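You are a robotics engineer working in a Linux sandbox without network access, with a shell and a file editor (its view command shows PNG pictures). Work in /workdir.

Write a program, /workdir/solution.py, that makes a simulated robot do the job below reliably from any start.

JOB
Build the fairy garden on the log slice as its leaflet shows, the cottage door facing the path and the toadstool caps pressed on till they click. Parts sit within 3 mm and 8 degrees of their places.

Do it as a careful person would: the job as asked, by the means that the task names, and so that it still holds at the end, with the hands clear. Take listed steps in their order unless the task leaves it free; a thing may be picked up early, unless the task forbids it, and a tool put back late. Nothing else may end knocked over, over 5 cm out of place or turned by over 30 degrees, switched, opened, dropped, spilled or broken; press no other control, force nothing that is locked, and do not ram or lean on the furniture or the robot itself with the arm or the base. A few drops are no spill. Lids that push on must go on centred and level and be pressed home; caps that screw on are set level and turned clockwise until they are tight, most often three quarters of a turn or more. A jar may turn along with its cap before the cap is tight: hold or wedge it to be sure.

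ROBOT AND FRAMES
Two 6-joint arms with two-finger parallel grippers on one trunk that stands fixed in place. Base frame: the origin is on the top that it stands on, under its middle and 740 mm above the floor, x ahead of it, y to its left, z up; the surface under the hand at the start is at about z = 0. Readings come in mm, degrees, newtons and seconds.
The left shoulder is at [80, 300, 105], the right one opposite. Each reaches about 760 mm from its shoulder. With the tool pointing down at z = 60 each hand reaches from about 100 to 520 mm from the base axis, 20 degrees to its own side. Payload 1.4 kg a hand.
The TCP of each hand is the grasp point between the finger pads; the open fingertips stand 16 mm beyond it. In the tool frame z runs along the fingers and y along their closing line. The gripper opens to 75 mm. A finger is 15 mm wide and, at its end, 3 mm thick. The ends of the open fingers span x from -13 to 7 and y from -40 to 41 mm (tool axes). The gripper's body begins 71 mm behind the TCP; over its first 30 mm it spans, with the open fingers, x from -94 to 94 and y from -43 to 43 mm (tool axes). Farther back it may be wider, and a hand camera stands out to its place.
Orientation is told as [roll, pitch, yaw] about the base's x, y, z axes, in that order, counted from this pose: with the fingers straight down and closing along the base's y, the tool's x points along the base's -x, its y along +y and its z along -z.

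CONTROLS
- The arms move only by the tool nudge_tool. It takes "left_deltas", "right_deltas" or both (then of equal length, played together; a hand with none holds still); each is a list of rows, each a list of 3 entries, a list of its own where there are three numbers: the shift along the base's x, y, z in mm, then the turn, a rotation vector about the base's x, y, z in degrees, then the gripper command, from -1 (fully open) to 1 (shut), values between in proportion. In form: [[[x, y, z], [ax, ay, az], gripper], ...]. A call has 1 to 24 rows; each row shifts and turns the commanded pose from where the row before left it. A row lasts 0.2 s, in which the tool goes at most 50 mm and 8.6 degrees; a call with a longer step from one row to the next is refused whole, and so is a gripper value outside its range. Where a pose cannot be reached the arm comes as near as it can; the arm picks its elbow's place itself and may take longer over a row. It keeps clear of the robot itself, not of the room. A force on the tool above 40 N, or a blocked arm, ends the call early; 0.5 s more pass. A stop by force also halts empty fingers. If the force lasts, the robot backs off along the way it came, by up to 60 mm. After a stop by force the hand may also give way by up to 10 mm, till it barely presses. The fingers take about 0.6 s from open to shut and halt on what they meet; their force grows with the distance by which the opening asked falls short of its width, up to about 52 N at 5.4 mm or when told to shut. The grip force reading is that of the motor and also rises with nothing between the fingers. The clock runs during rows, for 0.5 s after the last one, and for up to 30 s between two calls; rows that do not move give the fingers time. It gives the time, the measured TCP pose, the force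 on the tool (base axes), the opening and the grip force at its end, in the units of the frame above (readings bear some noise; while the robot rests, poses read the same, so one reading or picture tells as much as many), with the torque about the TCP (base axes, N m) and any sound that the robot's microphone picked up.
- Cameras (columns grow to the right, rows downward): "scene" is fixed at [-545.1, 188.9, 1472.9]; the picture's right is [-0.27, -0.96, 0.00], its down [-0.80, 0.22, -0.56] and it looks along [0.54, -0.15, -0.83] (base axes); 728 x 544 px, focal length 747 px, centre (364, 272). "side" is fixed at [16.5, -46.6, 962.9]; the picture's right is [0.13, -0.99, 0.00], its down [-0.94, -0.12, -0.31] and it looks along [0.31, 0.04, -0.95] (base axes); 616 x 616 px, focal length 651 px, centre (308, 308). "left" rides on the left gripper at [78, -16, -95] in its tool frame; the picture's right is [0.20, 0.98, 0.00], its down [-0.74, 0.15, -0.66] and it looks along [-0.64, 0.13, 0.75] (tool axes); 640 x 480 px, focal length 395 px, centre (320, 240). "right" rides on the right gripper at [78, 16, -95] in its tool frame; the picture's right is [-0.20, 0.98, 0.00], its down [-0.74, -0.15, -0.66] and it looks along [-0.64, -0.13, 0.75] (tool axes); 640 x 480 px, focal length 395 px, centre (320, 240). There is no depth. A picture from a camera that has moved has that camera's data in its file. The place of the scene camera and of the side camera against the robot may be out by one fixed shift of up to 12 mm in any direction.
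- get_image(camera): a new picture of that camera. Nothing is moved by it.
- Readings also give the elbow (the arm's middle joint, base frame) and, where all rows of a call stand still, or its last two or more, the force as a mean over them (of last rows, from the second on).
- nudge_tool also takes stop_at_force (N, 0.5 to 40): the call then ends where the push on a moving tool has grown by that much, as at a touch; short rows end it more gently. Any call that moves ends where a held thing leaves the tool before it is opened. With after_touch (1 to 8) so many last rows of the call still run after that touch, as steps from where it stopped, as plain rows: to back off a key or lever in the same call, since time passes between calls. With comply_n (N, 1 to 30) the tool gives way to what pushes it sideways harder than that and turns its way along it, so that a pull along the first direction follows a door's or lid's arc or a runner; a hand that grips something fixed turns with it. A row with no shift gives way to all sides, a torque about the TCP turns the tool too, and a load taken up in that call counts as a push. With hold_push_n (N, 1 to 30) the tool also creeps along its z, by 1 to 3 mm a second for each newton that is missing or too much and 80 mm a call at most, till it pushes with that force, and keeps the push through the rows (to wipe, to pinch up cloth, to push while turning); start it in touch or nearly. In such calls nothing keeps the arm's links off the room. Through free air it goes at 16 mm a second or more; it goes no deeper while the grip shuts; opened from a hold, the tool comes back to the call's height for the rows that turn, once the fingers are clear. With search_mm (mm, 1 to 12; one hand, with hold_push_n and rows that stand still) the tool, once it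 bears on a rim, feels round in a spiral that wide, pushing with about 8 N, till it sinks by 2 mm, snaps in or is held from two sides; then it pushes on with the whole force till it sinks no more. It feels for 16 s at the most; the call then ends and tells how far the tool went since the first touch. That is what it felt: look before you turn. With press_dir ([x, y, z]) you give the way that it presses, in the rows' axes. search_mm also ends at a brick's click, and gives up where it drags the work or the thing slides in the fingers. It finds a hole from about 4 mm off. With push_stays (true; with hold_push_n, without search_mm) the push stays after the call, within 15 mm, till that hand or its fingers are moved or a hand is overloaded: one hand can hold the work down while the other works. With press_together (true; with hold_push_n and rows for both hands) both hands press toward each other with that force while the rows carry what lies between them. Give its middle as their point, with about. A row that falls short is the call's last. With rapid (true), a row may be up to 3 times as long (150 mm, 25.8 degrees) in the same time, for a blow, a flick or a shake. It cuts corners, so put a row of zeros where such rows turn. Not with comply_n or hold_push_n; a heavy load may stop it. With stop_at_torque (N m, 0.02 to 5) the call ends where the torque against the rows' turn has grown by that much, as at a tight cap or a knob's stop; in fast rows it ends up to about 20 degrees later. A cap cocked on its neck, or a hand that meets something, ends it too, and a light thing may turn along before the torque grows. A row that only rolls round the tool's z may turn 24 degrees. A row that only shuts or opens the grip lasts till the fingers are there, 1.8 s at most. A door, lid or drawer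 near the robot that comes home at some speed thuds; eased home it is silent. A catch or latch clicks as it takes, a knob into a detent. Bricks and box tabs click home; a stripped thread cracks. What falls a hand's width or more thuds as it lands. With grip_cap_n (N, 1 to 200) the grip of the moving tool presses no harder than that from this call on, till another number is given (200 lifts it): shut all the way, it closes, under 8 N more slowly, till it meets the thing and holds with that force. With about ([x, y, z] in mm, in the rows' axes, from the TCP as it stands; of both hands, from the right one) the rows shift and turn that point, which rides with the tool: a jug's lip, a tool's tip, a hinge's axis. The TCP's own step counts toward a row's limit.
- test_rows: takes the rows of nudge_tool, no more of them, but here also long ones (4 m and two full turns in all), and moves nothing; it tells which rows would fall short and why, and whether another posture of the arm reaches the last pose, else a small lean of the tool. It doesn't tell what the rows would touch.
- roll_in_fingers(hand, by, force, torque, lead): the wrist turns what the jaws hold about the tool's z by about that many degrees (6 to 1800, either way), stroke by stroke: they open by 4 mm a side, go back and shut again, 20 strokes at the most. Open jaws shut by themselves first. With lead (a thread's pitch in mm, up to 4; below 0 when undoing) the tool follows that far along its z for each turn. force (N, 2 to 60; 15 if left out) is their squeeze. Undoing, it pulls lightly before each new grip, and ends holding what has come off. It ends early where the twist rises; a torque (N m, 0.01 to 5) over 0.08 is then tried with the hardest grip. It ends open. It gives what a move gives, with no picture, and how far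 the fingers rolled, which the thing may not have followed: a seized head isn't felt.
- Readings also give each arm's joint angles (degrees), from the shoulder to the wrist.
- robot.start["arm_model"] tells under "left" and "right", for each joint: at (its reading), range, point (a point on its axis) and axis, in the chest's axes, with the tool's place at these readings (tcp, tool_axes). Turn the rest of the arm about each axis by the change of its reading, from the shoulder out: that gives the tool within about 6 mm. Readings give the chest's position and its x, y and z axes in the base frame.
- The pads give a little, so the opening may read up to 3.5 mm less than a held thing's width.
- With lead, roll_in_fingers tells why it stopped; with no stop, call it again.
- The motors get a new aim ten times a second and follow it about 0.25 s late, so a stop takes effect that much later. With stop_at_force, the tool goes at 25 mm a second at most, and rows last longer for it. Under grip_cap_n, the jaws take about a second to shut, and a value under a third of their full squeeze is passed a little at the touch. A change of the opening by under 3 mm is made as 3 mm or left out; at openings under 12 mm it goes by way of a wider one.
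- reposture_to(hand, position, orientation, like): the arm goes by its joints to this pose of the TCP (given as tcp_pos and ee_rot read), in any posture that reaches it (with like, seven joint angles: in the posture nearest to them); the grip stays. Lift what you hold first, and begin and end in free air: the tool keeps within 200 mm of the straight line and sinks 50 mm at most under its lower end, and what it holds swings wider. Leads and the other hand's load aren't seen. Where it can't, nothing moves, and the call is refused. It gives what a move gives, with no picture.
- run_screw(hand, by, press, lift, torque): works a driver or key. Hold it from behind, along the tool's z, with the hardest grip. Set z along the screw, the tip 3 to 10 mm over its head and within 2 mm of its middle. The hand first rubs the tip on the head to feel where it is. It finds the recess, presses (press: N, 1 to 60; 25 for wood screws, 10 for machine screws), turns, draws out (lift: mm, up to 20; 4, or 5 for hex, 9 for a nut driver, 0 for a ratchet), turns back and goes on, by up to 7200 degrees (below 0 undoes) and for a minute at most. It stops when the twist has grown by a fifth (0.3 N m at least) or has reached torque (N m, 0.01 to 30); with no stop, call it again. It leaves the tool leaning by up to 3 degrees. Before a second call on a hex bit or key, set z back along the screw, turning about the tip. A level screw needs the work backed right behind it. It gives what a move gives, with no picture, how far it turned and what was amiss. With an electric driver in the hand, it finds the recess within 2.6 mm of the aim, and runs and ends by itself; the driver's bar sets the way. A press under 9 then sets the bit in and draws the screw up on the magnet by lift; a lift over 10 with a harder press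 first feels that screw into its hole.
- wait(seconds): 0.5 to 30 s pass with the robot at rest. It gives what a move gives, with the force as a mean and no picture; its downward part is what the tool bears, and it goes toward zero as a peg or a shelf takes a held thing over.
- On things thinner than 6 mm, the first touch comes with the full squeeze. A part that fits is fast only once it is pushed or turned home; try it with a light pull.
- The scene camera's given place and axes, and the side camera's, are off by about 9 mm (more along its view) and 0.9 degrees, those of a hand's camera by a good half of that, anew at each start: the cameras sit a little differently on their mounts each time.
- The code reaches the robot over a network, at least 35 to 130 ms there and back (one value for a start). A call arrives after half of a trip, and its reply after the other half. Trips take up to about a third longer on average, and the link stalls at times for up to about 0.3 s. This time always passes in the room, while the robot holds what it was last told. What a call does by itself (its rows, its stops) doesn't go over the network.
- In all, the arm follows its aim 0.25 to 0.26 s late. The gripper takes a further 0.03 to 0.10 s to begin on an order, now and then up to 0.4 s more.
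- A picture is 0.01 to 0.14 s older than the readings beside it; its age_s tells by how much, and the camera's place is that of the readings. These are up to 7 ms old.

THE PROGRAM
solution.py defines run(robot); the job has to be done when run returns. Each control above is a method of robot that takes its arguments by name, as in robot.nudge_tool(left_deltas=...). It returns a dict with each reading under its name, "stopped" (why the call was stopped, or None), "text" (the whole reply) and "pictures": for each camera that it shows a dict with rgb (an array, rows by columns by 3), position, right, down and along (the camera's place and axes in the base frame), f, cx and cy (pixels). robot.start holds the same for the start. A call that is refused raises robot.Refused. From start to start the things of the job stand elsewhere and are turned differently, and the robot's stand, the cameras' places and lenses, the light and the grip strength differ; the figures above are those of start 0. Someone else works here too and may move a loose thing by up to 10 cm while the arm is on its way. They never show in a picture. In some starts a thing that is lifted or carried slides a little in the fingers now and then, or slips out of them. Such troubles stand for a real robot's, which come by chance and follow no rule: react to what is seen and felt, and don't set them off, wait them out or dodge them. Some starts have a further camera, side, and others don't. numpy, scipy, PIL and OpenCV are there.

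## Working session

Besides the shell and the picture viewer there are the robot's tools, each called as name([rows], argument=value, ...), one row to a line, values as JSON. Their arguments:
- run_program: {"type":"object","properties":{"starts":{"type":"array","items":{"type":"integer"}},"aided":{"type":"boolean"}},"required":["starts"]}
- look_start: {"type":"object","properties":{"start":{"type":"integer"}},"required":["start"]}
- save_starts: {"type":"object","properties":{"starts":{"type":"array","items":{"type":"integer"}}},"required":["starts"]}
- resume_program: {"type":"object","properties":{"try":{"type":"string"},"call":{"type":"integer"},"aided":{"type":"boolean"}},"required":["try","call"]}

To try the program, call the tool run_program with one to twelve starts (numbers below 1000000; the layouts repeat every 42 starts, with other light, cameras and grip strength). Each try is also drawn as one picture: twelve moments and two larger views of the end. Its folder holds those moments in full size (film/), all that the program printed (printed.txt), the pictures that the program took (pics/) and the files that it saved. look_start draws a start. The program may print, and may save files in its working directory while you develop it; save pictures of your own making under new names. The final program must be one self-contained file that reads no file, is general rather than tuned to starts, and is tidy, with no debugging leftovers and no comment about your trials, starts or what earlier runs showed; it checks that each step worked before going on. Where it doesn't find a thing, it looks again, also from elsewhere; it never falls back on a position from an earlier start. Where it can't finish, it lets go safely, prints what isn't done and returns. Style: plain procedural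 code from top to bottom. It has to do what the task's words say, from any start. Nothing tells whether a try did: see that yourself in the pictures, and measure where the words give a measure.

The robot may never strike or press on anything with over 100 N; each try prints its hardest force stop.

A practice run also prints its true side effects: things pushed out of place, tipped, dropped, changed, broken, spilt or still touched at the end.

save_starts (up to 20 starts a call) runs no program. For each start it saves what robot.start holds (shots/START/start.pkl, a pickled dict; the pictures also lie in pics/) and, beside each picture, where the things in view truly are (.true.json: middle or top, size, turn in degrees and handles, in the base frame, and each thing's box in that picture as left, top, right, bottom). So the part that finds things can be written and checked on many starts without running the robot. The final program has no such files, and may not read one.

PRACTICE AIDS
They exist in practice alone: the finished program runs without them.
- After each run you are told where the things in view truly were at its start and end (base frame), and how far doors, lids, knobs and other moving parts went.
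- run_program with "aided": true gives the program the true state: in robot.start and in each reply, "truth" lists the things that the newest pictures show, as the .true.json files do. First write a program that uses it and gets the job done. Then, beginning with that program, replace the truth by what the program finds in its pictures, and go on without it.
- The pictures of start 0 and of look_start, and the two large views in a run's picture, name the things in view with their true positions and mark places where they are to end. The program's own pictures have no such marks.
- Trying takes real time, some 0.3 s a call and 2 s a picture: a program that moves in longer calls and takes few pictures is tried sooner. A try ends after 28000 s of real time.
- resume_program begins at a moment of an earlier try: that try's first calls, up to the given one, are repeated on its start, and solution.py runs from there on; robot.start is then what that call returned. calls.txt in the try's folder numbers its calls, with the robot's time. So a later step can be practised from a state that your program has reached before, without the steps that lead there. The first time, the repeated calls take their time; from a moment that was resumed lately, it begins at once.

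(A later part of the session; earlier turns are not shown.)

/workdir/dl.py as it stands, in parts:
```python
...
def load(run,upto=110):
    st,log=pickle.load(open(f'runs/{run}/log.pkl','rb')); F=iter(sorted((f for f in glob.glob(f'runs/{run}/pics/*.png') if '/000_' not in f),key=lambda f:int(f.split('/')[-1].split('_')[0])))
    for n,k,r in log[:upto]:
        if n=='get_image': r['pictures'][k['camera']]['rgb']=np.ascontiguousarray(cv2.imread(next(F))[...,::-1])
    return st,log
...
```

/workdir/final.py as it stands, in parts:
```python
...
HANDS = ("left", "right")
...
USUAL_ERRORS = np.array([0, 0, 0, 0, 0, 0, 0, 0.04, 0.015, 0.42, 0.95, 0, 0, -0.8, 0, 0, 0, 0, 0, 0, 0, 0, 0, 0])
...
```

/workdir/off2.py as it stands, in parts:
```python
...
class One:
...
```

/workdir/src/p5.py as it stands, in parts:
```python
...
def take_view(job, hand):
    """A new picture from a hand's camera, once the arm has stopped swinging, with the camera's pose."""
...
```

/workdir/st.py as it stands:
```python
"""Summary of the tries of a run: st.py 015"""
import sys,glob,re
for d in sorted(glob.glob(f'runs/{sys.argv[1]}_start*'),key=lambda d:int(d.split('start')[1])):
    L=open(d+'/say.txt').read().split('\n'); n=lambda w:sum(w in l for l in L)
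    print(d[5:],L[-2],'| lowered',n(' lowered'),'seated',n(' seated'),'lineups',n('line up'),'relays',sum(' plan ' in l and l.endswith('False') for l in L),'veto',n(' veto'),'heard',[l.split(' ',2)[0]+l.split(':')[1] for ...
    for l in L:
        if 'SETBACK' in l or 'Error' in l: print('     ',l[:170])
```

```bash
cd /workdir && grep -h "slipped" runs/01[2-9]_*/printed.txt runs/02*/printed.txt | sort | uniq -c; grep -l "slipped" runs/01[2-9]_*/printed.txt runs/02*/printed.txt; cat src/p1b.py | cut -c1-200; cat src/p3.py
```

```text
      1 Setback: the arch slipped out of the fingers
      1 Setback: the cap slipped out of the fingers
      1 Setback: the lantern slipped out of the fingers
      1 Setback: the pot slipped out of the fingers
      4 Setback: the roof slipped out of the fingers
runs/017_start1/printed.txt
runs/018_start16/printed.txt
runs/019_start25/printed.txt
runs/019_start36/printed.txt
runs/019_start37/printed.txt
runs/021_start38/printed.txt


# ---------------------------------------------------------------- colours

# Means and spreads of log(red / green), log(blue / green) and log brightness, counted from the table's own.
COLOURS = {
    "table": (0, 0, -0.15, 0.03, 0.03, 0.35), "grey": (0.14, 0.17, -0.65, 0.04, 0.07, 0.4),
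    "white": (0.16, 0.12, 0.25, 0.04, 0.05, 0.35), "stone": (0.14, 0.18, 0.15, 0.04, 0.05, 0.25),
    "wood": (0.3, -0.07, 0.25, 0.05, 0.05, 0.35), "rings": (0.3, -0.13, 0.3, 0.06, 0.05, 0.25),
    "bark": (0.28, 0, -0.45, 0.04, 0.06, 0.5), "dark": (0.43, -0.27, -0.8, 0.1, 0.18, 0.45),
    "leaf": (0.06, -0.55, -0.55, 0.12, 0.22, 0.45), "cream": (0.19, -0.01, 0.15, 0.035, 0.045, 0.4),
    "shade": (0.24, -0.05, -0.55, 0.035, 0.055, 0.35), "blue": (-0.2, 0.55, -0.5, 0.2, 0.15, 0.4),
    "yellow": (0.27, -0.48, 0.05, 0.05, 0.12, 0.35), "brown": (0.48, -0.02, -0.35, 0.05, 0.04, 0.35),
    "orange": (0.71, -0.2, -0.4, 0.09, 0.09, 0.35), "red": (0.95, 0.07, -0.25, 0.28, 0.08, 0.45),
    "black": (0.18, 0.12, -0.8, 0.1, 0.1, 0.3), "green": (-0.28, -0.22, -0.4, 0.16, 0.12, 0.35),
}
COLOUR_NAMES = list(COLOURS)
STONE, WHITE = COLOUR_NAMES.index("stone"), COLOUR_NAMES.index("white")
RAGGED = ("bark", "rings", "leaf")
BIN_LOW, BIN_STEP, BIN_COUNTS = np.array([-0.6, -0.9, -2]), np.array([0.025, 0.025, 0.25]), np.array([76, 64, 12])


def likeness_table():
    """For each bin of colour space and each colour, from -1 (unlike) to 1 (as like as any other colour)."""
    values = np.array(list(COLOURS.values()))
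    bins = BIN_LOW + BIN_STEP * (grid(*map(range, BIN_COUNTS)) + 0.5)
    unlikeness = (((bins[:, None] - values[:, :3]) / values[:, 3:]) ** 2).sum(-1) / 2
    excess = unlikeness - np.minimum(unlikeness.min(1, keepdims=True), 4)
    return np.vstack([np.clip(2 - excess / 1.5, -1, 1), np.zeros(len(values))]).astype(np.float32)


LIKENESS = likeness_table()
HIDDEN = len(LIKENESS) - 1


def colour_bins(smooth):
    """Each pixel's bin of colour space. The green table stands in for a grey card."""
    logs = np.log(smooth + 6.0, dtype=np.float32)
    features = logs @ np.float32([[1, 0, 1 / 3], [-1, -1, 1 / 3], [0, 1, 1 / 3]])
    few = features[::5, ::5].reshape(-1, 3)
    table = few[(abs(few[:, :2] + 0.25) < 0.2).all(1) & (few[:, :2].sum(1) < -0.25) & (few[:, 2] > 3.6)]
    table = np.median(np.vstack([table, np.tile((-0.13, -0.21, 4.7), (150, 1))]), 0)
    steps = np.clip((features - np.float32(table + BIN_LOW)) / np.float32(BIN_STEP), 0, BIN_COUNTS - 1).astype(np.uint16)
    return steps @ np.uint16([BIN_COUNTS[1] * BIN_COUNTS[2], BIN_COUNTS[2], 1])


# ---------------------------------------------------------------- fitting a shape to a picture

def project(view, points):
    """Pixels of points that are given in the camera's frame."""
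    return points[..., :2] / np.maximum(points[..., 2:], 1) * view["focal"] + view["centre"]


def rays_through(view, pixels):
    return np.concatenate([(pixels - view["centre"]) / view["focal"], np.ones(pixels.shape[:-1] + (1,))], -1)


def bins_at(view, pixels):
    """The colour bins at these pixels. The picture's border counts as hidden, and so does all beyond it."""
    columns, rows = np.moveaxis(np.clip(pixels + 0.5, 0, 2 * view["centre"]).astype(int), -1, 0)
    return view["bins"][rows, columns]


def paint(view, mask, pieces, pose):
    """Marks in the mask where convex pieces show, at this pose in the camera's frame."""
    for corners in pieces:
        points = carry(pose, corners)
        if points[:, 2].min() > 10:
            cv2.fillConvexPoly(mask, cv2.convexHull(project(view, points).round().astype(np.int32)), 1)


def match_colours(view, shape, pose, others, reach):
    """Slides the shape across the picture, by up to reach mm, to where the colours bear it out best.

    Poses are in the camera's frame. Gives the score (1 at best, 0 for nothing there), the share of the shape that
    is in sight, and the pose."""
    corners = np.clip(project(view, carry(pose, shape["corners"])), -150, 2 * view["centre"] + 150)
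    step = max(1, np.sqrt(np.ptp(corners, axis=0).prod()) / np.clip(shape["radius"] / 3, 18, 40))
    spans = [np.arange(values.min() - 2 * step, values.max() + 3 * step, step) for values in corners.T]
    pixels = grid(*spans)
    rays = rays_through(view, pixels)
    depth, owner, colour, _ = cast([(shape, pose)], rays)
    other_depth, _, other_colour, _ = cast(others, rays)
    counts = np.bincount(colour[owner == 0], minlength=1)
    inside = (owner == 0) & (depth < other_depth) & ((other_colour != STONE) | (colour != WHITE))
    around = cv2.dilate(np.uint8(inside).reshape(len(spans[0]), -1), np.ones((5, 5))).ravel() > 0
    around &= (owner < 0) & (other_colour != counts.argmax())
    if inside.sum() < 5:
        return 0, 0, pose
    weights = np.append(counts[colour[inside]] ** -0.5 / np.sqrt(counts).sum(),
                        np.full(around.sum(), -inside.sum() / counts.sum() / (around.sum() + 1))) / 2
    colours = np.append(colour[inside], np.full(around.sum(), counts.argmax()))
    pixels = np.concatenate([pixels[inside], pixels[around]])
    scale = carry(pose, [shape["middle"]])[0, 2] / view["focal"]
    slide, span = np.zeros(2), reach / scale
    while True:
        slides = slide + grid(range(-4, 5), range(-4, 5)) * span / 4
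        bins = bins_at(view, pixels + slides[:, None])
        scores = LIKENESS[bins, colours] @ weights
        best = np.argmax(scores - 0.04 * (length(slides) * scale / reach) ** 2)
        slide, span = slides[best], span / 2
        if span < max(2.4, step):
            return scores[best], (bins[best] != HIDDEN) @ abs(weights), shifted((*slide * scale, 0)) @ pose


def colours_agree(view, shape, pose, others):
    """How well the colours bear out the part of a shape that is in sight, and that part's share."""
    score, share, _ = match_colours(view, shape, pose, others, 0.01)
    return score / (share + 0.02), share


def visible_edges(view, shape, pose, others):
    """Points on the edges that the shape shows: in the camera's frame, as pixels, the ways across, the colours."""
    facing = (shape["sides"] @ (inverse(pose)[:3, 3] - shape["ends"][:, 0])[..., None])[..., 0] > 0
    sharp = (shape["sides"][:, 0] * shape["sides"][:, 1]).sum(1) < 0.8
    ends = carry(pose, shape["ends"][(facing.sum(1) == 1) | (facing.all(1) & sharp)])
    places = project(view, ends) / view["centre"] - 1
    ends = ends[(places.min(1) < 1).all(1) & (places.max(1) > -1).all(1) & (ends[..., 2].min(1) > 15)]
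    runs = np.diff(project(view, ends), axis=1)[:, 0]
    reached = np.append(0, np.cumsum(np.minimum(length(runs), 600)))
    stations = np.arange(1, reached[-1], max(2, reached[-1] / 700))
    on = np.searchsorted(reached, stations) - 1
    points = ends[on, 0] + ((stations - reached[on]) / np.diff(reached)[on])[:, None] * (ends[on, 1] - ends[on, 0])
    pixels, across = project(view, points), unit(runs[on]) @ np.array([[0, 1], [-1, 0]])
    rays = rays_through(view, pixels + np.array([0, -1.2, 1.2])[:, None, None] * across)
    depth, owner, colour, normal = (found.reshape((3, len(points)) + found.shape[1:])
                                    for found in cast([(shape, pose)] + others, rays.reshape(-1, 3)))
    hidden = (depth[0] < points[:, 2] - 0.5) | ((owner[1:] > 0) & (depth[1:] < points[:, 2] - 3)).any(0)
    hidden |= (bins_at(view, pixels + np.array([-3, 3])[:, None, None] * across) == HIDDEN).any(0)
    marked = (colour[1] != colour[2]) | (abs(depth[1] - depth[2]) > 6) | ((normal[1] * normal[2]).sum(1) < 0.7)
    keep = ~hidden & marked & (owner[1:] == 0).any(0)
    return points[keep], pixels[keep], across[keep], colour[1:, keep]


def find_edges(view, pixels, across, colours, radius):
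    """How many pixels across each expected edge lies in the picture, and how clear it is there, from 0 to 1."""
    offsets = np.arange(-round(radius) - 2, round(radius) + 2.1, 0.5)
    places = pixels[:, None] + across[:, None] * offsets[:, None]
    levels = cv2.remap(view["smooth"], np.float32(places), None, cv2.INTER_LINEAR, None, cv2.BORDER_REPLICATE) * 1.0
    change = length(levels[:, 4:] - levels[:, :-4])
    contrast = (change / (levels[:, 4:] + levels[:, :-4] + 40).mean(-1))[:, 1:-1]
    bins = bins_at(view, places)
    agreement = (bins[:, :-6] != HIDDEN) * (bins[:, 6:] != HIDDEN) * 1.0
    for side, colour in zip((bins[:, :-6], bins[:, 6:]), colours[..., None]):
        agreement *= np.where(colour < 0, 1, 0.7 + 0.3 * LIKENESS[side, colour])
    peaks = (change[:, 1:-1] >= change[:, 2:]) & (change[:, 1:-1] >= change[:, :-2])
    scores = peaks * np.minimum(contrast, 0.5) * agreement * np.exp(-0.85 * (offsets[3:-3] / radius) ** 2)
    row, best = np.arange(len(pixels)), scores.argmax(1)
    before, at, after = (change[row, best + shift] for shift in range(3))
    fine = 0.25 * np.clip((before - after) / (before - 2 * at + after - 1e-9), -1, 1)
    return offsets[best + 3] + fine, (scores[row, best] > 0) * np.minimum(contrast[row, best] / 0.15, 1) ** 2


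def fit_edges(view, shape, pose, others, pivot, covariance, start, reach):
    """Fits the shape to the picture's edges, searching from start on and up to reach pixels across.

    The shape is expected at pose, give or take a turn and a shift with this covariance in the pivot's frame."""
    change = twist(inverse(pivot) @ start @ inverse(pose) @ pivot)
    stiffness = np.linalg.inv(covariance)
    fit = {"pose": start, "edges": 0, "count": 0}
    for radius in np.geomspace(reach, 1.8, 5):
        points, pixels, across, colours = visible_edges(view, shape, fit["pose"], others)
        if len(points) < 8:
            return {**fit, "edges": 0}
        offsets, clearness = find_edges(view, pixels, across, colours, radius)
        slopes = np.c_[across, -(across * points[:, :2]).sum(1) / points[:, 2]] * view["focal"] / points[:, 2:]
        levers = carry(inverse(pivot), points) - change[3:]
        jacobian = np.c_[np.radians(np.cross(levers, slopes @ pivot[:3, :3])), slopes @ pivot[:3, :3]]
        step = np.zeros(6)
        for _ in range(3):
            weighted = jacobian.T * clearness / (1 + (3 * (offsets - jacobian @ step) / radius) ** 2)
            step = np.linalg.solve(weighted @ jacobian + stiffness, weighted @ offsets - stiffness @ change)
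        change, offsets = change + step, offsets - jacobian @ step
        fit = {"pose": pivot @ frame(change[:3], change[3:]) @ inverse(pivot) @ pose, "count": len(points),
               "pivot": pivot @ shifted(change[3:]), "information": weighted @ jacobian, "pull": weighted @ offsets,
               "edges": np.mean(np.sqrt(clearness) / (1 + (offsets / 0.9) ** 4)), "change": change}
    return fit
```

run_program(starts=[420035,420016,420021,420003,420004,420008,420012,420013,420015,420018,420019,420027])

```text
start 420035: the program ran to its end; ended at 1275 s after 972 calls; force stops 0; side effects: none; picture: runs/022_start420035/film.png
truly, at the start (base frame, mm): log slice middle [290.0, 63.0, 23.0], turned -84.0 degrees; fairy cottage middle [252.0, -139.0, 30.0], turned -24.0 degrees; cottage roof middle [299.0, -280.0, 19.0], turned -122.0 degrees; chimney pot middle [127.0, 188.0, 17.0], turned -57.0 degrees; toy lantern middle [190.0, 422.0, 49.0], turned -90.0 degrees; toadstool stem middle [379.0, 404.0, 24.0], turned -106.0 degrees; toadstool stem middle [304.0, 312.0, 24.0], turned 27.0 degrees; toadstool stem middle [212.0, 520.0, 24.0], turned -25.0 degrees; picket fence middle [340.0, -164.0, 31.0], turned -80.0 degrees; picket fence middle [383.0, -157.0, 31.0], turned -80.0 degrees; rose arch middle [427.0, -149.0, 50.0], turned -80.0 degrees; toadstool cap middle [65.0, 109.0, 10.0], turned -72.0 degrees; toadstool cap middle [331.0, 257.0, 10.0], turned 178.0 degrees; toadstool cap middle [15.0, 417.0, 10.0], turned -67.0 degrees; fence holder middle [383.0, -157.0, 10.0], turned -80.0 degrees; fairy garden leaflet middle [545.0, 132.0, 133.0], turned -90.0 degrees
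truly, at the end (base frame, mm): log slice middle [290.0, 63.0, 23.0], turned -84.0 degrees; fairy cottage middle [342.0, 68.0, 58.0], turned -83.0 degrees; cottage roof middle [342.0, 69.0, 99.0], turned -83.0 degrees; chimney pot middle [342.0, 69.0, 125.0], turned -85.0 degrees; toy lantern middle [290.0, 6.0, 67.0], turned -129.0 degrees; toadstool stem middle [350.0, -7.0, 51.0], turned -104.0 degrees; toadstool stem middle [288.0, 147.0, 51.0], turned 123.0 degrees; toadstool stem middle [342.0, 139.0, 51.0], turned -48.0 degrees; picket fence middle [225.0, 123.0, 49.0], turned -112.0 degrees; picket fence middle [238.0, -9.0, 49.0], turned -56.0 degrees; rose arch middle [203.0, 53.0, 68.0], turned -84.0 degrees; toadstool cap middle [342.0, 139.0, 76.0], turned -92.0 degrees; toadstool cap middle [288.0, 147.0, 76.0], turned 63.0 degrees; toadstool cap middle [350.0, -7.0, 76.0], turned -4.0 degrees; peg holder middle [191.0, 338.0, 10.0], turned -90.0 degrees; pump barrel middle [253.0, -656.0, 67.0], turned -90.0 degrees
Setback: the roof didn't go into its seat
Setback: the roof didn't go into its seat
Setback: a move of the left hand ended early: out of reach
The garden is built.

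start 420016: the program ran to its end; ended at 819 s after 635 calls; force stops 0; side effects: none; picture: runs/022_start420016/film.png
truly, at the start (base frame, mm): log slice middle [327.0, -36.0, 23.0], turned -85.0 degrees; fairy cottage middle [85.0, 90.0, 30.0], turned 147.0 degrees; cottage roof middle [203.0, -284.0, 19.0], turned -32.0 degrees; chimney pot middle [313.0, 134.0, 17.0], turned 64.0 degrees; toy lantern middle [258.0, 352.0, 49.0], turned -91.0 degrees; toadstool stem middle [399.0, 297.0, 24.0], turned -24.0 degrees; toadstool stem middle [198.0, 121.0, 24.0], turned 107.0 degrees; toadstool stem middle [96.0, 168.0, 24.0], turned -152.0 degrees; picket fence middle [338.0, -253.0, 31.0], turned -102.0 degrees; picket fence middle [381.0, -262.0, 31.0], turned -102.0 degrees; rose arch middle [424.0, -271.0, 50.0], turned -102.0 degrees; toadstool cap middle [415.0, 189.0, 10.0], turned 156.0 degrees; toadstool cap middle [402.0, 411.0, 10.0], turned -81.0 degrees; toadstool cap middle [161.0, 288.0, 10.0], turned -140.0 degrees; fence holder middle [381.0, -262.0, 10.0], turned -102.0 degrees; peg holder middle [256.0, 268.0, 10.0], turned -91.0 degrees
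truly, at the end (base frame, mm): log slice middle [327.0, -36.0, 23.0], turned -85.0 degrees; fairy cottage middle [379.0, -32.0, 58.0], turned -85.0 degrees; cottage roof middle [378.0, -31.0, 99.0], turned 95.0 degrees; chimney pot middle [378.0, -32.0, 125.0], turned 36.0 degrees; toy lantern middle [326.0, -92.0, 67.0], turned -179.0 degrees; toadstool stem middle [327.0, 48.0, 51.0], turned -24.0 degrees; toadstool stem middle [381.0, 38.0, 51.0], turned 80.0 degrees; toadstool stem middle [385.0, -108.0, 51.0], turned -164.0 degrees; picket fence middle [263.0, 25.0, 49.0], turned -113.0 degrees; picket fence middle [274.0, -107.0, 49.0], turned -58.0 degrees; rose arch middle [240.0, -44.0, 68.0], turned -85.0 degrees; toadstool cap middle [327.0, 48.0, 76.0], turned 132.0 degrees; toadstool cap middle [381.0, 38.0, 76.0], turned -149.0 degrees; toadstool cap middle [385.0, -108.0, 76.0], turned 75.0 degrees; peg holder middle [256.0, 268.0, 10.0], turned -91.0 degrees; fence holder middle [380.0, -263.0, 10.0], turned -102.0 degrees
The garden is built.

start 420021: the program ran to its end; ended at 1810 s after 1200 calls; force stops 0; side effects: none; picture: runs/022_start420021/film.png
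truly, at the start (base frame, mm): log slice middle [361.0, 234.0, 23.0], turned 88.0 degrees; fairy cottage middle [173.0, 289.0, 30.0], turned 18.0 degrees; cottage roof middle [83.0, 122.0, 19.0], turned -71.0 degrees; chimney pot middle [300.0, 650.0, 17.0], turned -85.0 degrees; toy lantern middle [239.0, 579.0, 49.0], turned -92.0 degrees; toadstool stem middle [70.0, 616.0, 24.0], turned -64.0 degrees; toadstool stem middle [252.0, 686.0, 24.0], turned -10.0 degrees; toadstool stem middle [390.0, 564.0, 24.0], turned 1.0 degrees; picket fence middle [320.0, 20.0, 31.0], turned -105.0 degrees; picket fence middle [363.0, 9.0, 31.0], turned -105.0 degrees; rose arch middle [405.0, -3.0, 50.0], turned -105.0 degrees; toadstool cap middle [164.0, 381.0, 10.0], turned -172.0 degrees; toadstool cap middle [326.0, 453.0, 10.0], turned 168.0 degrees; toadstool cap middle [406.0, 437.0, 10.0], turned -11.0 degrees; pump barrel middle [303.0, -506.0, 67.0], turned -90.0 degrees; fairy garden leaflet middle [635.0, 213.0, 133.0], turned -90.0 degrees
truly, at the end (base frame, mm): log slice middle [361.0, 234.0, 23.0], turned 88.0 degrees; fairy cottage middle [173.0, 289.0, 30.0], turned 18.0 degrees; cottage roof middle [83.0, 122.0, 19.0], turned -71.0 degrees; chimney pot middle [300.0, 650.0, 17.0], turned -85.0 degrees; toy lantern middle [239.0, 579.0, 49.0], turned -92.0 degrees; toadstool stem middle [70.0, 616.0, 24.0], turned -64.0 degrees; toadstool stem middle [252.0, 686.0, 24.0], turned -10.0 degrees; toadstool stem middle [390.0, 564.0, 24.0], turned 1.0 degrees; picket fence middle [320.0, 20.0, 31.0], turned -105.0 degrees; picket fence middle [363.0, 9.0, 31.0], turned -105.0 degrees; rose arch middle [405.0, -3.0, 50.0], turned -105.0 degrees; toadstool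 cap middle [164.0, 381.0, 10.0], turned -172.0 degrees; toadstool cap middle [326.0, 453.0, 10.0], turned 168.0 degrees; toadstool cap middle [406.0, 437.0, 10.0], turned -11.0 degrees; pump barrel middle [303.0, -506.0, 67.0], turned -90.0 degrees; peg holder middle [237.0, 495.0, 10.0], turned -92.0 degrees
Setback: the right fingers weren't found in their camera's pictures
Setback: the right fingers weren't found in their camera's pictures
Setback: the right fingers weren't found in their camera's pictures
Setback: the right fingers weren't found in their camera's pictures
Setback: the right fingers weren't found in their camera's pictures
Setback: the right fingers weren't found in their camera's pictures
Setback: the right fingers weren't found in their camera's pictures
Setback: the right fingers weren't found in their camera's pictures
Setback: the right fingers weren't found in their camera's pictures
Setback: the right fingers weren't found in their camera's pictures
Setback: the right fingers weren't found in their camera's pictures
Setback: the right fingers weren't found in their camera's pictures
Setback: the right fingers weren't found in their camera's pictures
Setback: the right fingers weren't found in their camera's pictures
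Setback: the right fingers weren't found in their camera's pictures
Setback: the right fingers weren't found in their camera's pictures
Not done: cottage, roof, pot, stem, stem, stem, cap, cap, cap, lantern, fence, fence, arch

start 420003: the program ran to its end; ended at 813 s after 617 calls; force stops 0; side effects: none; picture: runs/022_start420003/film.png
truly, at the start (base frame, mm): log slice middle [304.0, -253.0, 23.0], turned -94.0 degrees; fairy cottage middle [132.0, -374.0, 30.0], turned -104.0 degrees; cottage roof middle [100.0, -620.0, 19.0], turned 9.0 degrees; chimney pot middle [297.0, -8.0, 17.0], turned 93.0 degrees; toy lantern middle [118.0, 55.0, 49.0], turned -87.0 degrees; toadstool stem middle [427.0, -21.0, 24.0], turned 82.0 degrees; toadstool stem middle [390.0, -52.0, 24.0], turned 0.0 degrees; toadstool stem middle [292.0, -79.0, 24.0], turned 39.0 degrees; picket fence middle [305.0, -534.0, 31.0], turned -86.0 degrees; picket fence middle [349.0, -531.0, 31.0], turned -86.0 degrees; rose arch middle [393.0, -528.0, 50.0], turned -86.0 degrees; toadstool cap middle [502.0, 65.0, 10.0], turned -152.0 degrees; toadstool cap middle [353.0, 192.0, 10.0], turned -133.0 degrees; toadstool cap middle [247.0, 202.0, 10.0], turned 87.0 degrees; handle bar middle [382.0, 390.0, 32.0], turned -84.0 degrees; thumb nut middle [292.0, 370.0, 7.0], turned -90.0 degrees
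truly, at the end (base frame, mm): log slice middle [304.0, -253.0, 23.0], turned -94.0 degrees; fairy cottage middle [355.0, -256.0, 58.0], turned -94.0 degrees; cottage roof middle [354.0, -257.0, 99.0], turned -94.0 degrees; chimney pot middle [354.0, -257.0, 125.0], turned 58.0 degrees; toy lantern middle [294.0, -309.0, 67.0], turned -169.0 degrees; toadstool stem middle [316.0, -170.0, 51.0], turned 84.0 degrees; toadstool stem middle [351.0, -333.0, 51.0], turned -23.0 degrees; toadstool stem middle [369.0, -188.0, 51.0], turned 33.0 degrees; picket fence middle [249.0, -183.0, 49.0], turned 58.0 degrees; picket fence middle [240.0, -315.0, 49.0], turned -66.0 degrees; rose arch middle [216.0, -247.0, 68.0], turned -94.0 degrees; toadstool cap middle [351.0, -333.0, 76.0], turned -161.0 degrees; toadstool cap middle [316.0, -170.0, 76.0], turned 149.0 degrees; toadstool cap middle [369.0, -188.0, 76.0], turned -8.0 degrees; thumb nut middle [292.0, 370.0, 7.0], turned -90.0 degrees; thumb nut middle [292.0, 450.0, 7.0], turned -90.0 degrees
The garden is built.

start 420004: the program ran to its end; ended at 1732 s after 1193 calls; force stops 0; side effects: none; picture: runs/022_start420004/film.png
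truly, at the start (base frame, mm): log slice middle [351.0, 27.0, 23.0], turned -84.0 degrees; fairy cottage middle [41.0, -123.0, 30.0], turned -57.0 degrees; cottage roof middle [162.0, -113.0, 19.0], turned 79.0 degrees; chimney pot middle [312.0, 220.0, 17.0], turned -80.0 degrees; toy lantern middle [230.0, 392.0, 49.0], turned -91.0 degrees; toadstool stem middle [166.0, 374.0, 8.0], turned -78.0 degrees; toadstool stem middle [241.0, 489.0, 24.0], turned 66.0 degrees; toadstool stem middle [162.0, 188.0, 24.0], turned -94.0 degrees; picket fence middle [405.0, -173.0, 31.0], turned -102.0 degrees; picket fence middle [448.0, -182.0, 31.0], turned -102.0 degrees; rose arch middle [492.0, -192.0, 50.0], turned -102.0 degrees; toadstool cap middle [123.0, -19.0, 10.0], turned 100.0 degrees; toadstool cap middle [345.0, 266.0, 10.0], turned 83.0 degrees; toadstool cap middle [391.0, 212.0, 10.0], turned 103.0 degrees; fence holder middle [448.0, -182.0, 10.0], turned -102.0 degrees; peg holder middle [228.0, 308.0, 10.0], turned -91.0 degrees
truly, at the end (base frame, mm): log slice middle [351.0, 27.0, 23.0], turned -84.0 degrees; fairy cottage middle [41.0, -123.0, 30.0], turned -57.0 degrees; cottage roof middle [162.0, -113.0, 19.0], turned 79.0 degrees; chimney pot middle [312.0, 220.0, 17.0], turned -80.0 degrees; toy lantern middle [230.0, 392.0, 49.0], turned -91.0 degrees; toadstool stem middle [166.0, 374.0, 8.0], turned -78.0 degrees; toadstool stem middle [241.0, 489.0, 24.0], turned 66.0 degrees; toadstool stem middle [162.0, 188.0, 24.0], turned -94.0 degrees; picket fence middle [405.0, -173.0, 31.0], turned -102.0 degrees; picket fence middle [448.0, -182.0, 31.0], turned -102.0 degrees; rose arch middle [492.0, -192.0, 50.0], turned -102.0 degrees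; toadstool cap middle [123.0, -19.0, 10.0], turned 100.0 degrees; toadstool cap middle [345.0, 266.0, 10.0], turned 83.0 degrees; toadstool cap middle [391.0, 212.0, 10.0], turned 103.0 degrees; peg holder middle [228.0, 308.0, 10.0], turned -91.0 degrees; fence holder middle [448.0, -182.0, 10.0], turned -102.0 degrees
Setback: the left fingers weren't found in their camera's pictures
Setback: the left fingers weren't found in their camera's pictures
Setback: the left fingers weren't found in their camera's pictures
Setback: the left fingers weren't found in their camera's pictures
Setback: the left fingers weren't found in their camera's pictures
Setback: the left fingers weren't found in their camera's pictures
Setback: the left fingers weren't found in their camera's pictures
Setback: the left fingers weren't found in their camera's pictures
Setback: the left fingers weren't found in their camera's pictures
Setback: the left fingers weren't found in their camera's pictures
Setback: the left fingers weren't found in their camera's pictures
Setback: the left fingers weren't found in their camera's pictures
Setback: the left fingers weren't found in their camera's pictures
Setback: the left fingers weren't found in their camera's pictures
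Setback: the left fingers weren't found in their camera's pictures
Setback: the left fingers weren't found in their camera's pictures
Not done: cottage, roof, pot, stem, stem, stem, cap, cap, cap, lantern, fence, fence, arch

start 420008: the program ran to its end; ended at 829 s after 633 calls; force stops 0; side effects: none; picture: runs/022_start420008/film.png
truly, at the start (base frame, mm): log slice middle [343.0, 1.0, 23.0], turned -87.0 degrees; fairy cottage middle [113.0, 2.0, 30.0], turned 122.0 degrees; cottage roof middle [155.0, -157.0, 19.0], turned 36.0 degrees; chimney pot middle [198.0, 158.0, 17.0], turned 141.0 degrees; toy lantern middle [242.0, 389.0, 49.0], turned -90.0 degrees; toadstool stem middle [314.0, 475.0, 24.0], turned -22.0 degrees; toadstool stem middle [185.0, -74.0, 24.0], turned -99.0 degrees; toadstool stem middle [137.0, 335.0, 24.0], turned 66.0 degrees; picket fence middle [345.0, -230.0, 31.0], turned -108.0 degrees; picket fence middle [387.0, -243.0, 31.0], turned -108.0 degrees; rose arch middle [429.0, -257.0, 50.0], turned -108.0 degrees; toadstool cap middle [381.0, 236.0, 10.0], turned -96.0 degrees; toadstool cap middle [421.0, 464.0, 10.0], turned 137.0 degrees; toadstool cap middle [139.0, 160.0, 10.0], turned 87.0 degrees; fence holder middle [387.0, -243.0, 10.0], turned -108.0 degrees; thumb nut middle [292.0, 670.0, 7.0], turned -90.0 degrees
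truly, at the end (base frame, mm): log slice middle [343.0, 1.0, 23.0], turned -87.0 degrees; fairy cottage middle [394.0, 4.0, 58.0], turned -87.0 degrees; cottage roof middle [393.0, 4.0, 99.0], turned 93.0 degrees; chimney pot middle [393.0, 5.0, 125.0], turned 111.0 degrees; toy lantern middle [340.0, -55.0, 67.0], turned 170.0 degrees; toadstool stem middle [344.0, 85.0, 51.0], turned -32.0 degrees; toadstool stem middle [398.0, 74.0, 51.0], turned -108.0 degrees; toadstool stem middle [399.0, -72.0, 51.0], turned -170.0 degrees; picket fence middle [279.0, 63.0, 49.0], turned -115.0 degrees; picket fence middle [288.0, -69.0, 49.0], turned -59.0 degrees; rose arch middle [254.0, -5.0, 68.0], turned -86.0 degrees; toadstool cap middle [344.0, 85.0, 76.0], turned -123.0 degrees; toadstool cap middle [398.0, 74.0, 76.0], turned 81.0 degrees; toadstool cap middle [399.0, -72.0, 76.0], turned -32.0 degrees; peg holder middle [242.0, 305.0, 10.0], turned -90.0 degrees; fence holder middle [387.0, -244.0, 10.0], turned -108.0 degrees
The garden is built.

start 420012: the program ran to its end; ended at 1547 s after 3463 calls; force stops 0; side effects: none; picture: runs/022_start420012/film.png
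truly, at the start (base frame, mm): log slice middle [328.0, -72.0, 23.0], turned 77.0 degrees; fairy cottage middle [13.0, -163.0, 30.0], turned 156.0 degrees; cottage roof middle [220.0, -280.0, 19.0], turned -94.0 degrees; chimney pot middle [372.0, 206.0, 17.0], turned 73.0 degrees; toy lantern middle [242.0, 289.0, 49.0], turned -90.0 degrees; toadstool stem middle [343.0, 104.0, 24.0], turned -28.0 degrees; toadstool stem middle [69.0, 136.0, 24.0], turned 176.0 degrees; toadstool stem middle [124.0, 263.0, 24.0], turned -171.0 degrees; picket fence middle [409.0, -284.0, 31.0], turned -89.0 degrees; picket fence middle [453.0, -283.0, 31.0], turned -89.0 degrees; rose arch middle [497.0, -282.0, 50.0], turned -89.0 degrees; toadstool cap middle [360.0, 161.0, 10.0], turned 83.0 degrees; toadstool cap middle [307.0, 317.0, 10.0], turned 35.0 degrees; toadstool cap middle [441.0, 169.0, 10.0], turned -33.0 degrees; fence holder middle [453.0, -283.0, 10.0], turned -89.0 degrees; peg holder middle [242.0, 205.0, 10.0], turned -90.0 degrees
truly, at the end (base frame, mm): log slice middle [328.0, -72.0, 23.0], turned 77.0 degrees; fairy cottage middle [278.0, -61.0, 58.0], turned 78.0 degrees; cottage roof middle [278.0, -61.0, 99.0], turned -102.0 degrees; chimney pot middle [279.0, -61.0, 125.0], turned 33.0 degrees; toy lantern middle [242.0, 289.0, 49.0], turned -90.0 degrees; toadstool stem middle [254.0, -127.0, 51.0], turned -58.0 degrees; toadstool stem middle [304.0, -152.0, 51.0], turned -154.0 degrees; toadstool stem middle [124.0, 263.0, 24.0], turned -171.0 degrees; picket fence middle [409.0, -284.0, 31.0], turned -89.0 degrees; picket fence middle [453.0, -283.0, 31.0], turned -89.0 degrees; rose arch middle [497.0, -282.0, 50.0], turned -89.0 degrees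; toadstool cap middle [360.0, 161.0, 10.0], turned 83.0 degrees; toadstool cap middle [307.0, 317.0, 10.0], turned 35.0 degrees; toadstool cap middle [441.0, 169.0, 10.0], turned -33.0 degrees; peg holder middle [242.0, 205.0, 10.0], turned -90.0 degrees; thumb nut middle [292.0, 570.0, 7.0], turned -90.0 degrees
Setback: the left arm found no free way
Setback: the stem isn't where it was
Setback: a move of the left hand ended early: out of reach
Setback: a move of the left hand ended early: out of reach
Setback: the right arm found no free way
Setback: the stem isn't where it was
Setback: the right arm found no free way
Setback: the right arm found no free way
Setback: the right arm found no free way
Setback: the right arm found no free way
Setback: a move of the left hand ended early: out of reach
Setback: the right arm found no free way
Setback: the right arm found no free way
Setback: the right arm found no free way
Setback: the right arm found no free way
Setback: a move of the right hand ended early: out of reach
Not done: stem, cap, cap, cap, lantern, fence, fence, arch

start 420013: the program ran to its end; ended at 956 s after 1036 calls; force stops 0; side effects: none; picture: runs/022_start420013/film.png
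truly, at the start (base frame, mm): log slice middle [341.0, -145.0, 23.0], turned -88.0 degrees; fairy cottage middle [316.0, -587.0, 30.0], turned -103.0 degrees; cottage roof middle [286.0, -339.0, 19.0], turned 19.0 degrees; chimney pot middle [132.0, 252.0, 17.0], turned 115.0 degrees; toy lantern middle [229.0, 221.0, 49.0], turned -90.0 degrees; toadstool stem middle [294.0, 12.0, 24.0], turned -149.0 degrees; toadstool stem middle [159.0, -224.0, 24.0], turned 53.0 degrees; toadstool stem middle [447.0, 50.0, 24.0], turned -141.0 degrees; picket fence middle [437.0, -429.0, 31.0], turned -53.0 degrees; picket fence middle [473.0, -403.0, 31.0], turned -53.0 degrees; rose arch middle [508.0, -377.0, 50.0], turned -53.0 degrees; toadstool cap middle [295.0, 126.0, 10.0], turned 110.0 degrees; toadstool cap middle [323.0, 210.0, 10.0], turned -26.0 degrees; toadstool cap middle [345.0, 324.0, 10.0], turned -28.0 degrees; fence holder middle [473.0, -403.0, 10.0], turned -53.0 degrees; handle bar middle [382.0, 490.0, 32.0], turned -84.0 degrees
truly, at the end (base frame, mm): log slice middle [341.0, -145.0, 23.0], turned -88.0 degrees; fairy cottage middle [393.0, -143.0, 58.0], turned -87.0 degrees; cottage roof middle [394.0, -143.0, 99.0], turned 93.0 degrees; chimney pot middle [394.0, -143.0, 125.0], turned -33.0 degrees; toy lantern middle [338.0, -201.0, 67.0], turned 167.0 degrees; toadstool stem middle [399.0, -72.0, 51.0], turned 58.0 degrees; toadstool stem middle [344.0, -61.0, 51.0], turned 123.0 degrees; toadstool stem middle [397.0, -219.0, 51.0], turned -126.0 degrees; picket fence middle [280.0, -81.0, 49.0], turned -115.0 degrees; picket fence middle [285.0, -213.0, 49.0], turned -60.0 degrees; rose arch middle [253.0, -148.0, 68.0], turned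 -88.0 degrees; toadstool cap middle [399.0, -72.0, 76.0], turned 113.0 degrees; toadstool cap middle [397.0, -219.0, 76.0], turned -40.0 degrees; toadstool cap middle [344.0, -61.0, 76.0], turned -29.0 degrees; thumb nut middle [292.0, 470.0, 7.0], turned -90.0 degrees; handle bar middle [382.0, 490.0, 32.0], turned -84.0 degrees
Setback: a move of the left hand ended early: out of reach
The garden is built.

start 420015: the program ran to its end; ended at 1009 s after 1653 calls; force stops 0; side effects: none; picture: runs/022_start420015/film.png
truly, at the start (base frame, mm): log slice middle [332.0, -110.0, 23.0], turned -90.0 degrees; fairy cottage middle [157.0, -273.0, 30.0], turned 34.0 degrees; cottage roof middle [301.0, -445.0, 19.0], turned -50.0 degrees; chimney pot middle [297.0, 244.0, 17.0], turned -118.0 degrees; toy lantern middle [169.0, 238.0, 49.0], turned -87.0 degrees; toadstool stem middle [237.0, 143.0, 24.0], turned -22.0 degrees; toadstool stem middle [247.0, 258.0, 24.0], turned 52.0 degrees; toadstool stem middle [244.0, 52.0, 24.0], turned 62.0 degrees; picket fence middle [430.0, -301.0, 31.0], turned -95.0 degrees; picket fence middle [474.0, -305.0, 31.0], turned -95.0 degrees; rose arch middle [518.0, -308.0, 50.0], turned -95.0 degrees; toadstool cap middle [321.0, 107.0, 10.0], turned 153.0 degrees; toadstool cap middle [381.0, 107.0, 10.0], turned -143.0 degrees; toadstool cap middle [303.0, 313.0, 10.0], turned 53.0 degrees; fence holder middle [474.0, -305.0, 10.0], turned -95.0 degrees; handle bar middle [382.0, 540.0, 32.0], turned -84.0 degrees
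truly, at the end (base frame, mm): log slice middle [332.0, -110.0, 23.0], turned -90.0 degrees; fairy cottage middle [383.0, -109.0, 58.0], turned -90.0 degrees; cottage roof middle [384.0, -110.0, 99.0], turned 90.0 degrees; chimney pot middle [384.0, -109.0, 125.0], turned -89.0 degrees; toy lantern middle [326.0, -166.0, 67.0], turned -106.0 degrees; toadstool stem middle [338.0, -26.0, 51.0], turned -26.0 degrees; toadstool stem middle [384.0, -186.0, 51.0], turned 55.0 degrees; toadstool stem middle [392.0, -40.0, 51.0], turned 47.0 degrees; picket fence middle [273.0, -44.0, 49.0], turned -118.0 degrees; picket fence middle [273.0, -176.0, 49.0], turned -62.0 degrees; rose arch middle [244.0, -110.0, 68.0], turned -90.0 degrees; toadstool cap middle [392.0, -40.0, 76.0], turned 138.0 degrees; toadstool cap middle [384.0, -186.0, 76.0], turned -143.0 degrees; toadstool cap middle [338.0, -26.0, 76.0], turned -66.0 degrees; thumb nut middle [292.0, 520.0, 7.0], turned -90.0 degrees; peg holder middle [174.0, 154.0, 10.0], turned -87.0 degrees
Setback: a move of the right hand ended early: out of reach
The garden is built.

start 420018: the program ran to its end; ended at 958 s after 679 calls; force stops 0; side effects: none; picture: runs/022_start420018/film.png
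truly, at the start (base frame, mm): log slice middle [349.0, -108.0, 23.0], turned -96.0 degrees; fairy cottage middle [182.0, -299.0, 30.0], turned 65.0 degrees; cottage roof middle [334.0, -441.0, 19.0], turned 80.0 degrees; chimney pot middle [158.0, 226.0, 17.0], turned 149.0 degrees; toy lantern middle [124.0, 171.0, 49.0], turned -78.0 degrees; toadstool stem middle [110.0, -82.0, 24.0], turned 56.0 degrees; toadstool stem middle [224.0, 50.0, 24.0], turned 6.0 degrees; picket fence middle [334.0, -334.0, 31.0], turned -92.0 degrees; picket fence middle [378.0, -336.0, 31.0], turned -92.0 degrees; rose arch middle [422.0, -338.0, 50.0], turned -92.0 degrees; toadstool cap middle [143.0, -219.0, 10.0], turned -123.0 degrees; toadstool cap middle [365.0, 181.0, 10.0], turned -36.0 degrees; toadstool cap middle [290.0, 405.0, 10.0], turned 111.0 degrees; fence holder middle [378.0, -336.0, 10.0], turned -92.0 degrees; handle bar middle [382.0, 590.0, 32.0], turned -84.0 degrees; fairy garden leaflet middle [605.0, -60.0, 133.0], turned -90.0 degrees
truly, at the end (base frame, mm): log slice middle [349.0, -108.0, 23.0], turned -96.0 degrees; fairy cottage middle [400.0, -113.0, 58.0], turned -96.0 degrees; cottage roof middle [400.0, -113.0, 99.0], turned -96.0 degrees; chimney pot middle [400.0, -113.0, 125.0], turned 23.0 degrees; toy lantern middle [337.0, -163.0, 67.0], turned -156.0 degrees; toadstool stem middle [393.0, -189.0, 51.0], turned 115.0 degrees; toadstool stem middle [416.0, -44.0, 51.0], turned 112.0 degrees; toadstool stem middle [364.0, -25.0, 51.0], turned 0.0 degrees; picket fence middle [297.0, -36.0, 49.0], turned 56.0 degrees; picket fence middle [283.0, -167.0, 49.0], turned -68.0 degrees; rose arch middle [261.0, -98.0, 68.0], turned -96.0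 degrees; toadstool cap middle [393.0, -189.0, 76.0], turned -116.0 degrees; toadstool cap middle [416.0, -44.0, 76.0], turned -115.0 degrees; toadstool cap middle [364.0, -25.0, 76.0], turned -18.0 degrees; fence holder middle [377.0, -337.0, 10.0], turned -93.0 degrees; thumb nut middle [292.0, 570.0, 7.0], turned -90.0 degrees
Setback: a move of the left hand ended early: out of reach
The garden is built.

start 420019: the program ran to its end; ended at 985 s after 700 calls; force stops 0; side effects: none; picture: runs/022_start420019/film.png
truly, at the start (base frame, mm): log slice middle [222.0, -77.0, 23.0], turned -25.0 degrees; fairy cottage middle [439.0, -209.0, 30.0], turned 118.0 degrees; cottage roof middle [249.0, -351.0, 19.0], turned 92.0 degrees; chimney pot middle [411.0, 249.0, 17.0], turned -138.0 degrees; toy lantern middle [255.0, 301.0, 49.0], turned -90.0 degrees; toadstool stem middle [334.0, 212.0, 24.0], turned -49.0 degrees; toadstool stem middle [126.0, 233.0, 24.0], turned -166.0 degrees; toadstool stem middle [190.0, 219.0, 8.0], turned 92.0 degrees; picket fence middle [341.0, -304.0, 31.0], turned -97.0 degrees; picket fence middle [384.0, -309.0, 31.0], turned -97.0 degrees; rose arch middle [428.0, -315.0, 50.0], turned -97.0 degrees; toadstool cap middle [416.0, -18.0, 10.0], turned 8.0 degrees; toadstool cap middle [413.0, 175.0, 10.0], turned 119.0 degrees; toadstool cap middle [57.0, 163.0, 10.0], turned 157.0 degrees; fence holder middle [384.0, -309.0, 10.0], turned -97.0 degrees; peg holder middle [255.0, 217.0, 10.0], turned -90.0 degrees
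truly, at the end (base frame, mm): log slice middle [222.0, -77.0, 23.0], turned -25.0 degrees; fairy cottage middle [244.0, -30.0, 58.0], turned -25.0 degrees; cottage roof middle [244.0, -29.0, 99.0], turned 155.0 degrees; chimney pot middle [245.0, -29.0, 125.0], turned 164.0 degrees; toy lantern middle [270.0, -106.0, 67.0], turned -104.0 degrees; toadstool stem middle [184.0, 7.0, 51.0], turned 166.0 degrees; toadstool stem middle [149.0, -36.0, 51.0], turned 35.0 degrees; toadstool stem middle [313.0, -63.0, 51.0], turned 123.0 degrees; picket fence middle [137.0, -103.0, 49.0], turned 127.0 degrees; picket fence middle [256.0, -159.0, 49.0], turned 3.0 degrees; rose arch middle [184.0, -157.0, 68.0], turned -25.0 degrees; toadstool cap middle [149.0, -36.0, 76.0], turned 93.0 degrees; toadstool cap middle [184.0, 7.0, 76.0], turned 82.0 degrees; toadstool cap middle [313.0, -63.0, 76.0], turned -62.0 degrees; peg holder middle [255.0, 217.0, 10.0], turned -90.0 degrees; fence holder middle [384.0, -309.0, 10.0], turned -97.0 degrees
Setback: a move of the left hand ended early: out of reach
The garden is built.

start 420027: the program ran to its end; ended at 870 s after 643 calls; force stops 0; side effects: none; picture: runs/022_start420027/film.png
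truly, at the start (base frame, mm): log slice middle [311.0, -143.0, 23.0], turned -89.0 degrees; fairy cottage middle [404.0, -502.0, 30.0], turned -151.0 degrees; cottage roof middle [139.0, -434.0, 19.0], turned 145.0 degrees; chimney pot middle [317.0, 80.0, 8.0], turned -83.0 degrees; toy lantern middle [255.0, 186.0, 49.0], turned -81.0 degrees; toadstool stem middle [350.0, 92.0, 24.0], turned 51.0 degrees; toadstool stem middle [146.0, -69.0, 24.0], turned -89.0 degrees; toadstool stem middle [197.0, 200.0, 24.0], turned -140.0 degrees; picket fence middle [263.0, -350.0, 31.0], turned -123.0 degrees; picket fence middle [300.0, -374.0, 31.0], turned -123.0 degrees; rose arch middle [337.0, -399.0, 50.0], turned -123.0 degrees; toadstool cap middle [359.0, 181.0, 10.0], turned 24.0 degrees; toadstool cap middle [142.0, 107.0, 10.0], turned -15.0 degrees; toadstool cap middle [155.0, 256.0, 10.0], turned 67.0 degrees; fence holder middle [300.0, -374.0, 10.0], turned -123.0 degrees; handle bar middle [382.0, 490.0, 32.0], turned -84.0 degrees
truly, at the end (base frame, mm): log slice middle [311.0, -143.0, 23.0], turned -89.0 degrees; fairy cottage middle [362.0, -142.0, 58.0], turned -88.0 degrees; cottage roof middle [362.0, -141.0, 99.0], turned 92.0 degrees; chimney pot middle [362.0, -141.0, 125.0], turned -39.0 degrees; toy lantern middle [306.0, -199.0, 67.0], turned -134.0 degrees; toadstool stem middle [315.0, -59.0, 51.0], turned 14.0 degrees; toadstool stem middle [369.0, -72.0, 51.0], turned 79.0 degrees; toadstool stem middle [364.0, -218.0, 51.0], turned -170.0 degrees; picket fence middle [250.0, -79.0, 49.0], turned -117.0 degrees; picket fence middle [253.0, -211.0, 49.0], turned -61.0 degrees; rose arch middle [222.0, -145.0, 68.0], turned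 -89.0 degrees; toadstool cap middle [315.0, -59.0, 76.0], turned 25.0 degrees; toadstool cap middle [369.0, -72.0, 76.0], turned -27.0 degrees; toadstool cap middle [364.0, -218.0, 76.0], turned -8.0 degrees; fence holder middle [299.0, -375.0, 10.0], turned -124.0 degrees; thumb nut middle [292.0, 470.0, 7.0], turned -90.0 degrees
The garden is built.
```

```bash
cd /workdir; python st.py 022 | cut -c1-200 | grep -v "fingers weren" ; grep -h mount runs/022_start420021/say.txt | head -6;  grep -h mount runs/022_start420004/say.txt | head -4; echo; for d in runs/02[12]_start* runs/019_start*; do grep -h mount $d/say.txt | head -2 | awk '{printf "%s ", $(NF-1)}'; done
```

```text
022_start420003 617 813s cpu 75.67 | lowered 13 seated 10 lineups 42 relays 0 veto 0 heard []
022_start420004 1193 1732s cpu 14.54 | lowered 0 seated 0 lineups 0 relays 0 veto 0 heard []
022_start420008 633 829s cpu 74.02 | lowered 13 seated 10 lineups 55 relays 0 veto 0 heard []
022_start420012 3463 1547s cpu 277.77 | lowered 5 seated 5 lineups 19 relays 0 veto 1405 heard []
      764 422s SETBACK the left arm found no free way
      1007 584s SETBACK the stem isn't where it was
      1321 686s SETBACK a move of the left hand ended early: out of reach
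      1389 760s SETBACK a move of the left hand ended early: out of reach
      1531 798s SETBACK the right arm found no free way
      1576 865s SETBACK the stem isn't where it was
      1691 907s SETBACK the right arm found no free way
      1999 957s SETBACK the right arm found no free way
      2122 1036s SETBACK the right arm found no free way
      2466 1084s SETBACK the right arm found no free way
      2545 1190s SETBACK a move of the left hand ended early: out of reach
      2680 1231s SETBACK the right arm found no free way
      3001 1281s SETBACK the right arm found no free way
      3118 1360s SETBACK the right arm found no free way
      3414 1410s SETBACK the right arm found no free way
      3441 1505s SETBACK a move of the right hand ended early: out of reach
022_start420013 1036 956s cpu 82.28 | lowered 13 seated 10 lineups 49 relays 1 veto 204 heard []
      564 326s SETBACK a move of the left hand ended early: out of reach
022_start420015 1653 1009s cpu 99.18 | lowered 14 seated 11 lineups 51 relays 1 veto 500 heard []
      84 159s SETBACK a move of the right hand ended early: out of reach
022_start420016 635 818s cpu 69.95 | lowered 13 seated 10 lineups 50 relays 1 veto 0 heard []
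022_start420018 679 958s cpu 81.32 | lowered 14 seated 10 lineups 49 relays 2 veto 0 heard []
      294 443s SETBACK a move of the left hand ended early: out of reach
022_start420019 700 985s cpu 102.67 | lowered 14 seated 10 lineups 56 relays 1 veto 0 heard []
      252 366s SETBACK a move of the left hand ended early: out of reach
022_start420021 1200 1810s cpu 17.83 | lowered 0 seated 0 lineups 0 relays 0 veto 0 heard []
022_start420027 643 870s cpu 80.84 | lowered 13 seated 10 lineups 49 relays 1 veto 0 heard []
022_start420035 972 1275s cpu 95.4 | lowered 25 seated 10 lineups 96 relays 0 veto 0 heard []
      237 324s SETBACK the roof didn't go into its seat
      376 504s SETBACK the roof didn't go into its seat
      766 1015s SETBACK a move of the left hand ended early: out of reach
81 125s mount left [0.53, 0.22, 0.21, 1.54, -0.13, 14.29] 0.57 357
81 125s mount right [-0.17, 0.02, 0.08, 11.6, 5.89, -11.22] 0.18 500
153 234s mount left [0.53, 0.23, 0.2, 1.51, -0.14, 14.29] 0.57 357
153 234s mount right [-0.01, 0.32, 0.01, 7.3, 2.87, 9.03] 0.19 395
226 345s mount left [0.54, 0.24, 0.2, 1.48, -0.11, 14.26] 0.57 358
226 345s mount right [-0.07, 0.26, 0.0, 6.22, 3.16, 4.12] 0.27 409
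77 116s mount left [0.09, -0.04, -0.27, 9.68, -13.78, -16.89] 0.21 351
151 224s mount left [0.11, 0.02, -0.25, 7.78, -12.61, -12.14] 0.21 346
226 332s mount left [0.11, 0.03, -0.31, 9.53, -14.62, -16.58] 0.21 345
300 439s mount left [0.12, 0.07, -0.38, 6.77, -16.92, -6.65] 0.23 314

0.49 0.55 0.54 0.55 0.56 0.52 0.55 0.55 0.54 0.49 0.55 0.54 0.49 0.54 0.56 0.55 0.51 0.55 0.55 0.53 0.56 0.52 0.57 0.55 0.52 0.56 0.21 0.21 0.48 0.5 0.6 0.57 0.54 0.53 0.56 0.55 0.53 0.52 0.55 0.55 0.55 0.55 0.57 0.18 0.47 0.56 0.57 0.55 0.55 0.55 0.57 0.56 0.55 0.53 0.59 0.52 0.52 0.55 0.49 0.53 0.54 0.54 0.55 0.56 0.55 0.55 0.54 0.49 0.57 0.55 
```

```bash
cd /workdir && cat > t15.py <<'E'
from off2 import *
def meanview(run,hand):
    st,log=load(run); V=[]; R=One(); job=R.job=dict(robot=R,reply=st,errors={h:USUAL_ERRORS.copy() for h in HANDS},views=[],load=None,clicks=0); job['usual errors']={h:USUAL_ERRORS.copy() for h in HANDS}
    for n,k,r in log:
        if n=='get_image':
            R.r=r; take_view(job,k['camera'])
            if len(job['views'])==22: break
        elif 'left_tcp_pos' in r: job['reply']=r
    return job,[v for v in job['views'] if v['hand']==hand]
if __name__=='__main__':
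    ims=[]
    for run,hand in (('022_start420021','right'),('022_start420004','left'),('022_start420008','left')):
        job,V=meanview(run,hand); m=np.uint8(np.mean([v['smooth'] for v in V],0)); ims.append(np.vstack([m,V[0]['smooth']]))
    cv2.imwrite('v/a.png',np.hstack(ims)[...,::-1])
E
python t15.py; cat dl.py
```

```text
import pickle,glob,numpy as np,cv2,json
from scipy.spatial.transform import Rotation
KIND={'log slice':'slice','fairy cottage':'cottage','cottage roof':'roof','chimney pot':'pot','toy lantern':'lantern','toadstool stem':'stem','picket fence':'fence','rose arch':'arch','toadstool cap':'cap','fence holder':'fence holder','peg holder':'peg holder'}
def load(run,upto=110):
    st,log=pickle.load(open(f'runs/{run}/log.pkl','rb')); F=iter(sorted((f for f in glob.glob(f'runs/{run}/pics/*.png') if '/000_' not in f),key=lambda f:int(f.split('/')[-1].split('_')[0])))
    for n,k,r in log[:upto]:
        if n=='get_image': r['pictures'][k['camera']]['rgb']=np.ascontiguousarray(cv2.imread(next(F))[...,::-1])
    return st,log
def truth0(run):
    from tr import things
    s=int(run.split('start')[1]); D={}
    st,log=pickle.load(open(f'runs/{run}/log.pkl','rb'))
    for T in [st.get('truth',[])]+[r.get('truth',[]) for n,k,r in log[:50] if n=='get_image']+[things(s%42)]:
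        for t in T:
            if t['name'] in KIND and not any(u['name']==t['name'] and np.hypot(*(np.array(u['centre'])-t['centre'])[:2])<6 for u in D.values()): D[len(D)]=t
    return list(D.values())
```

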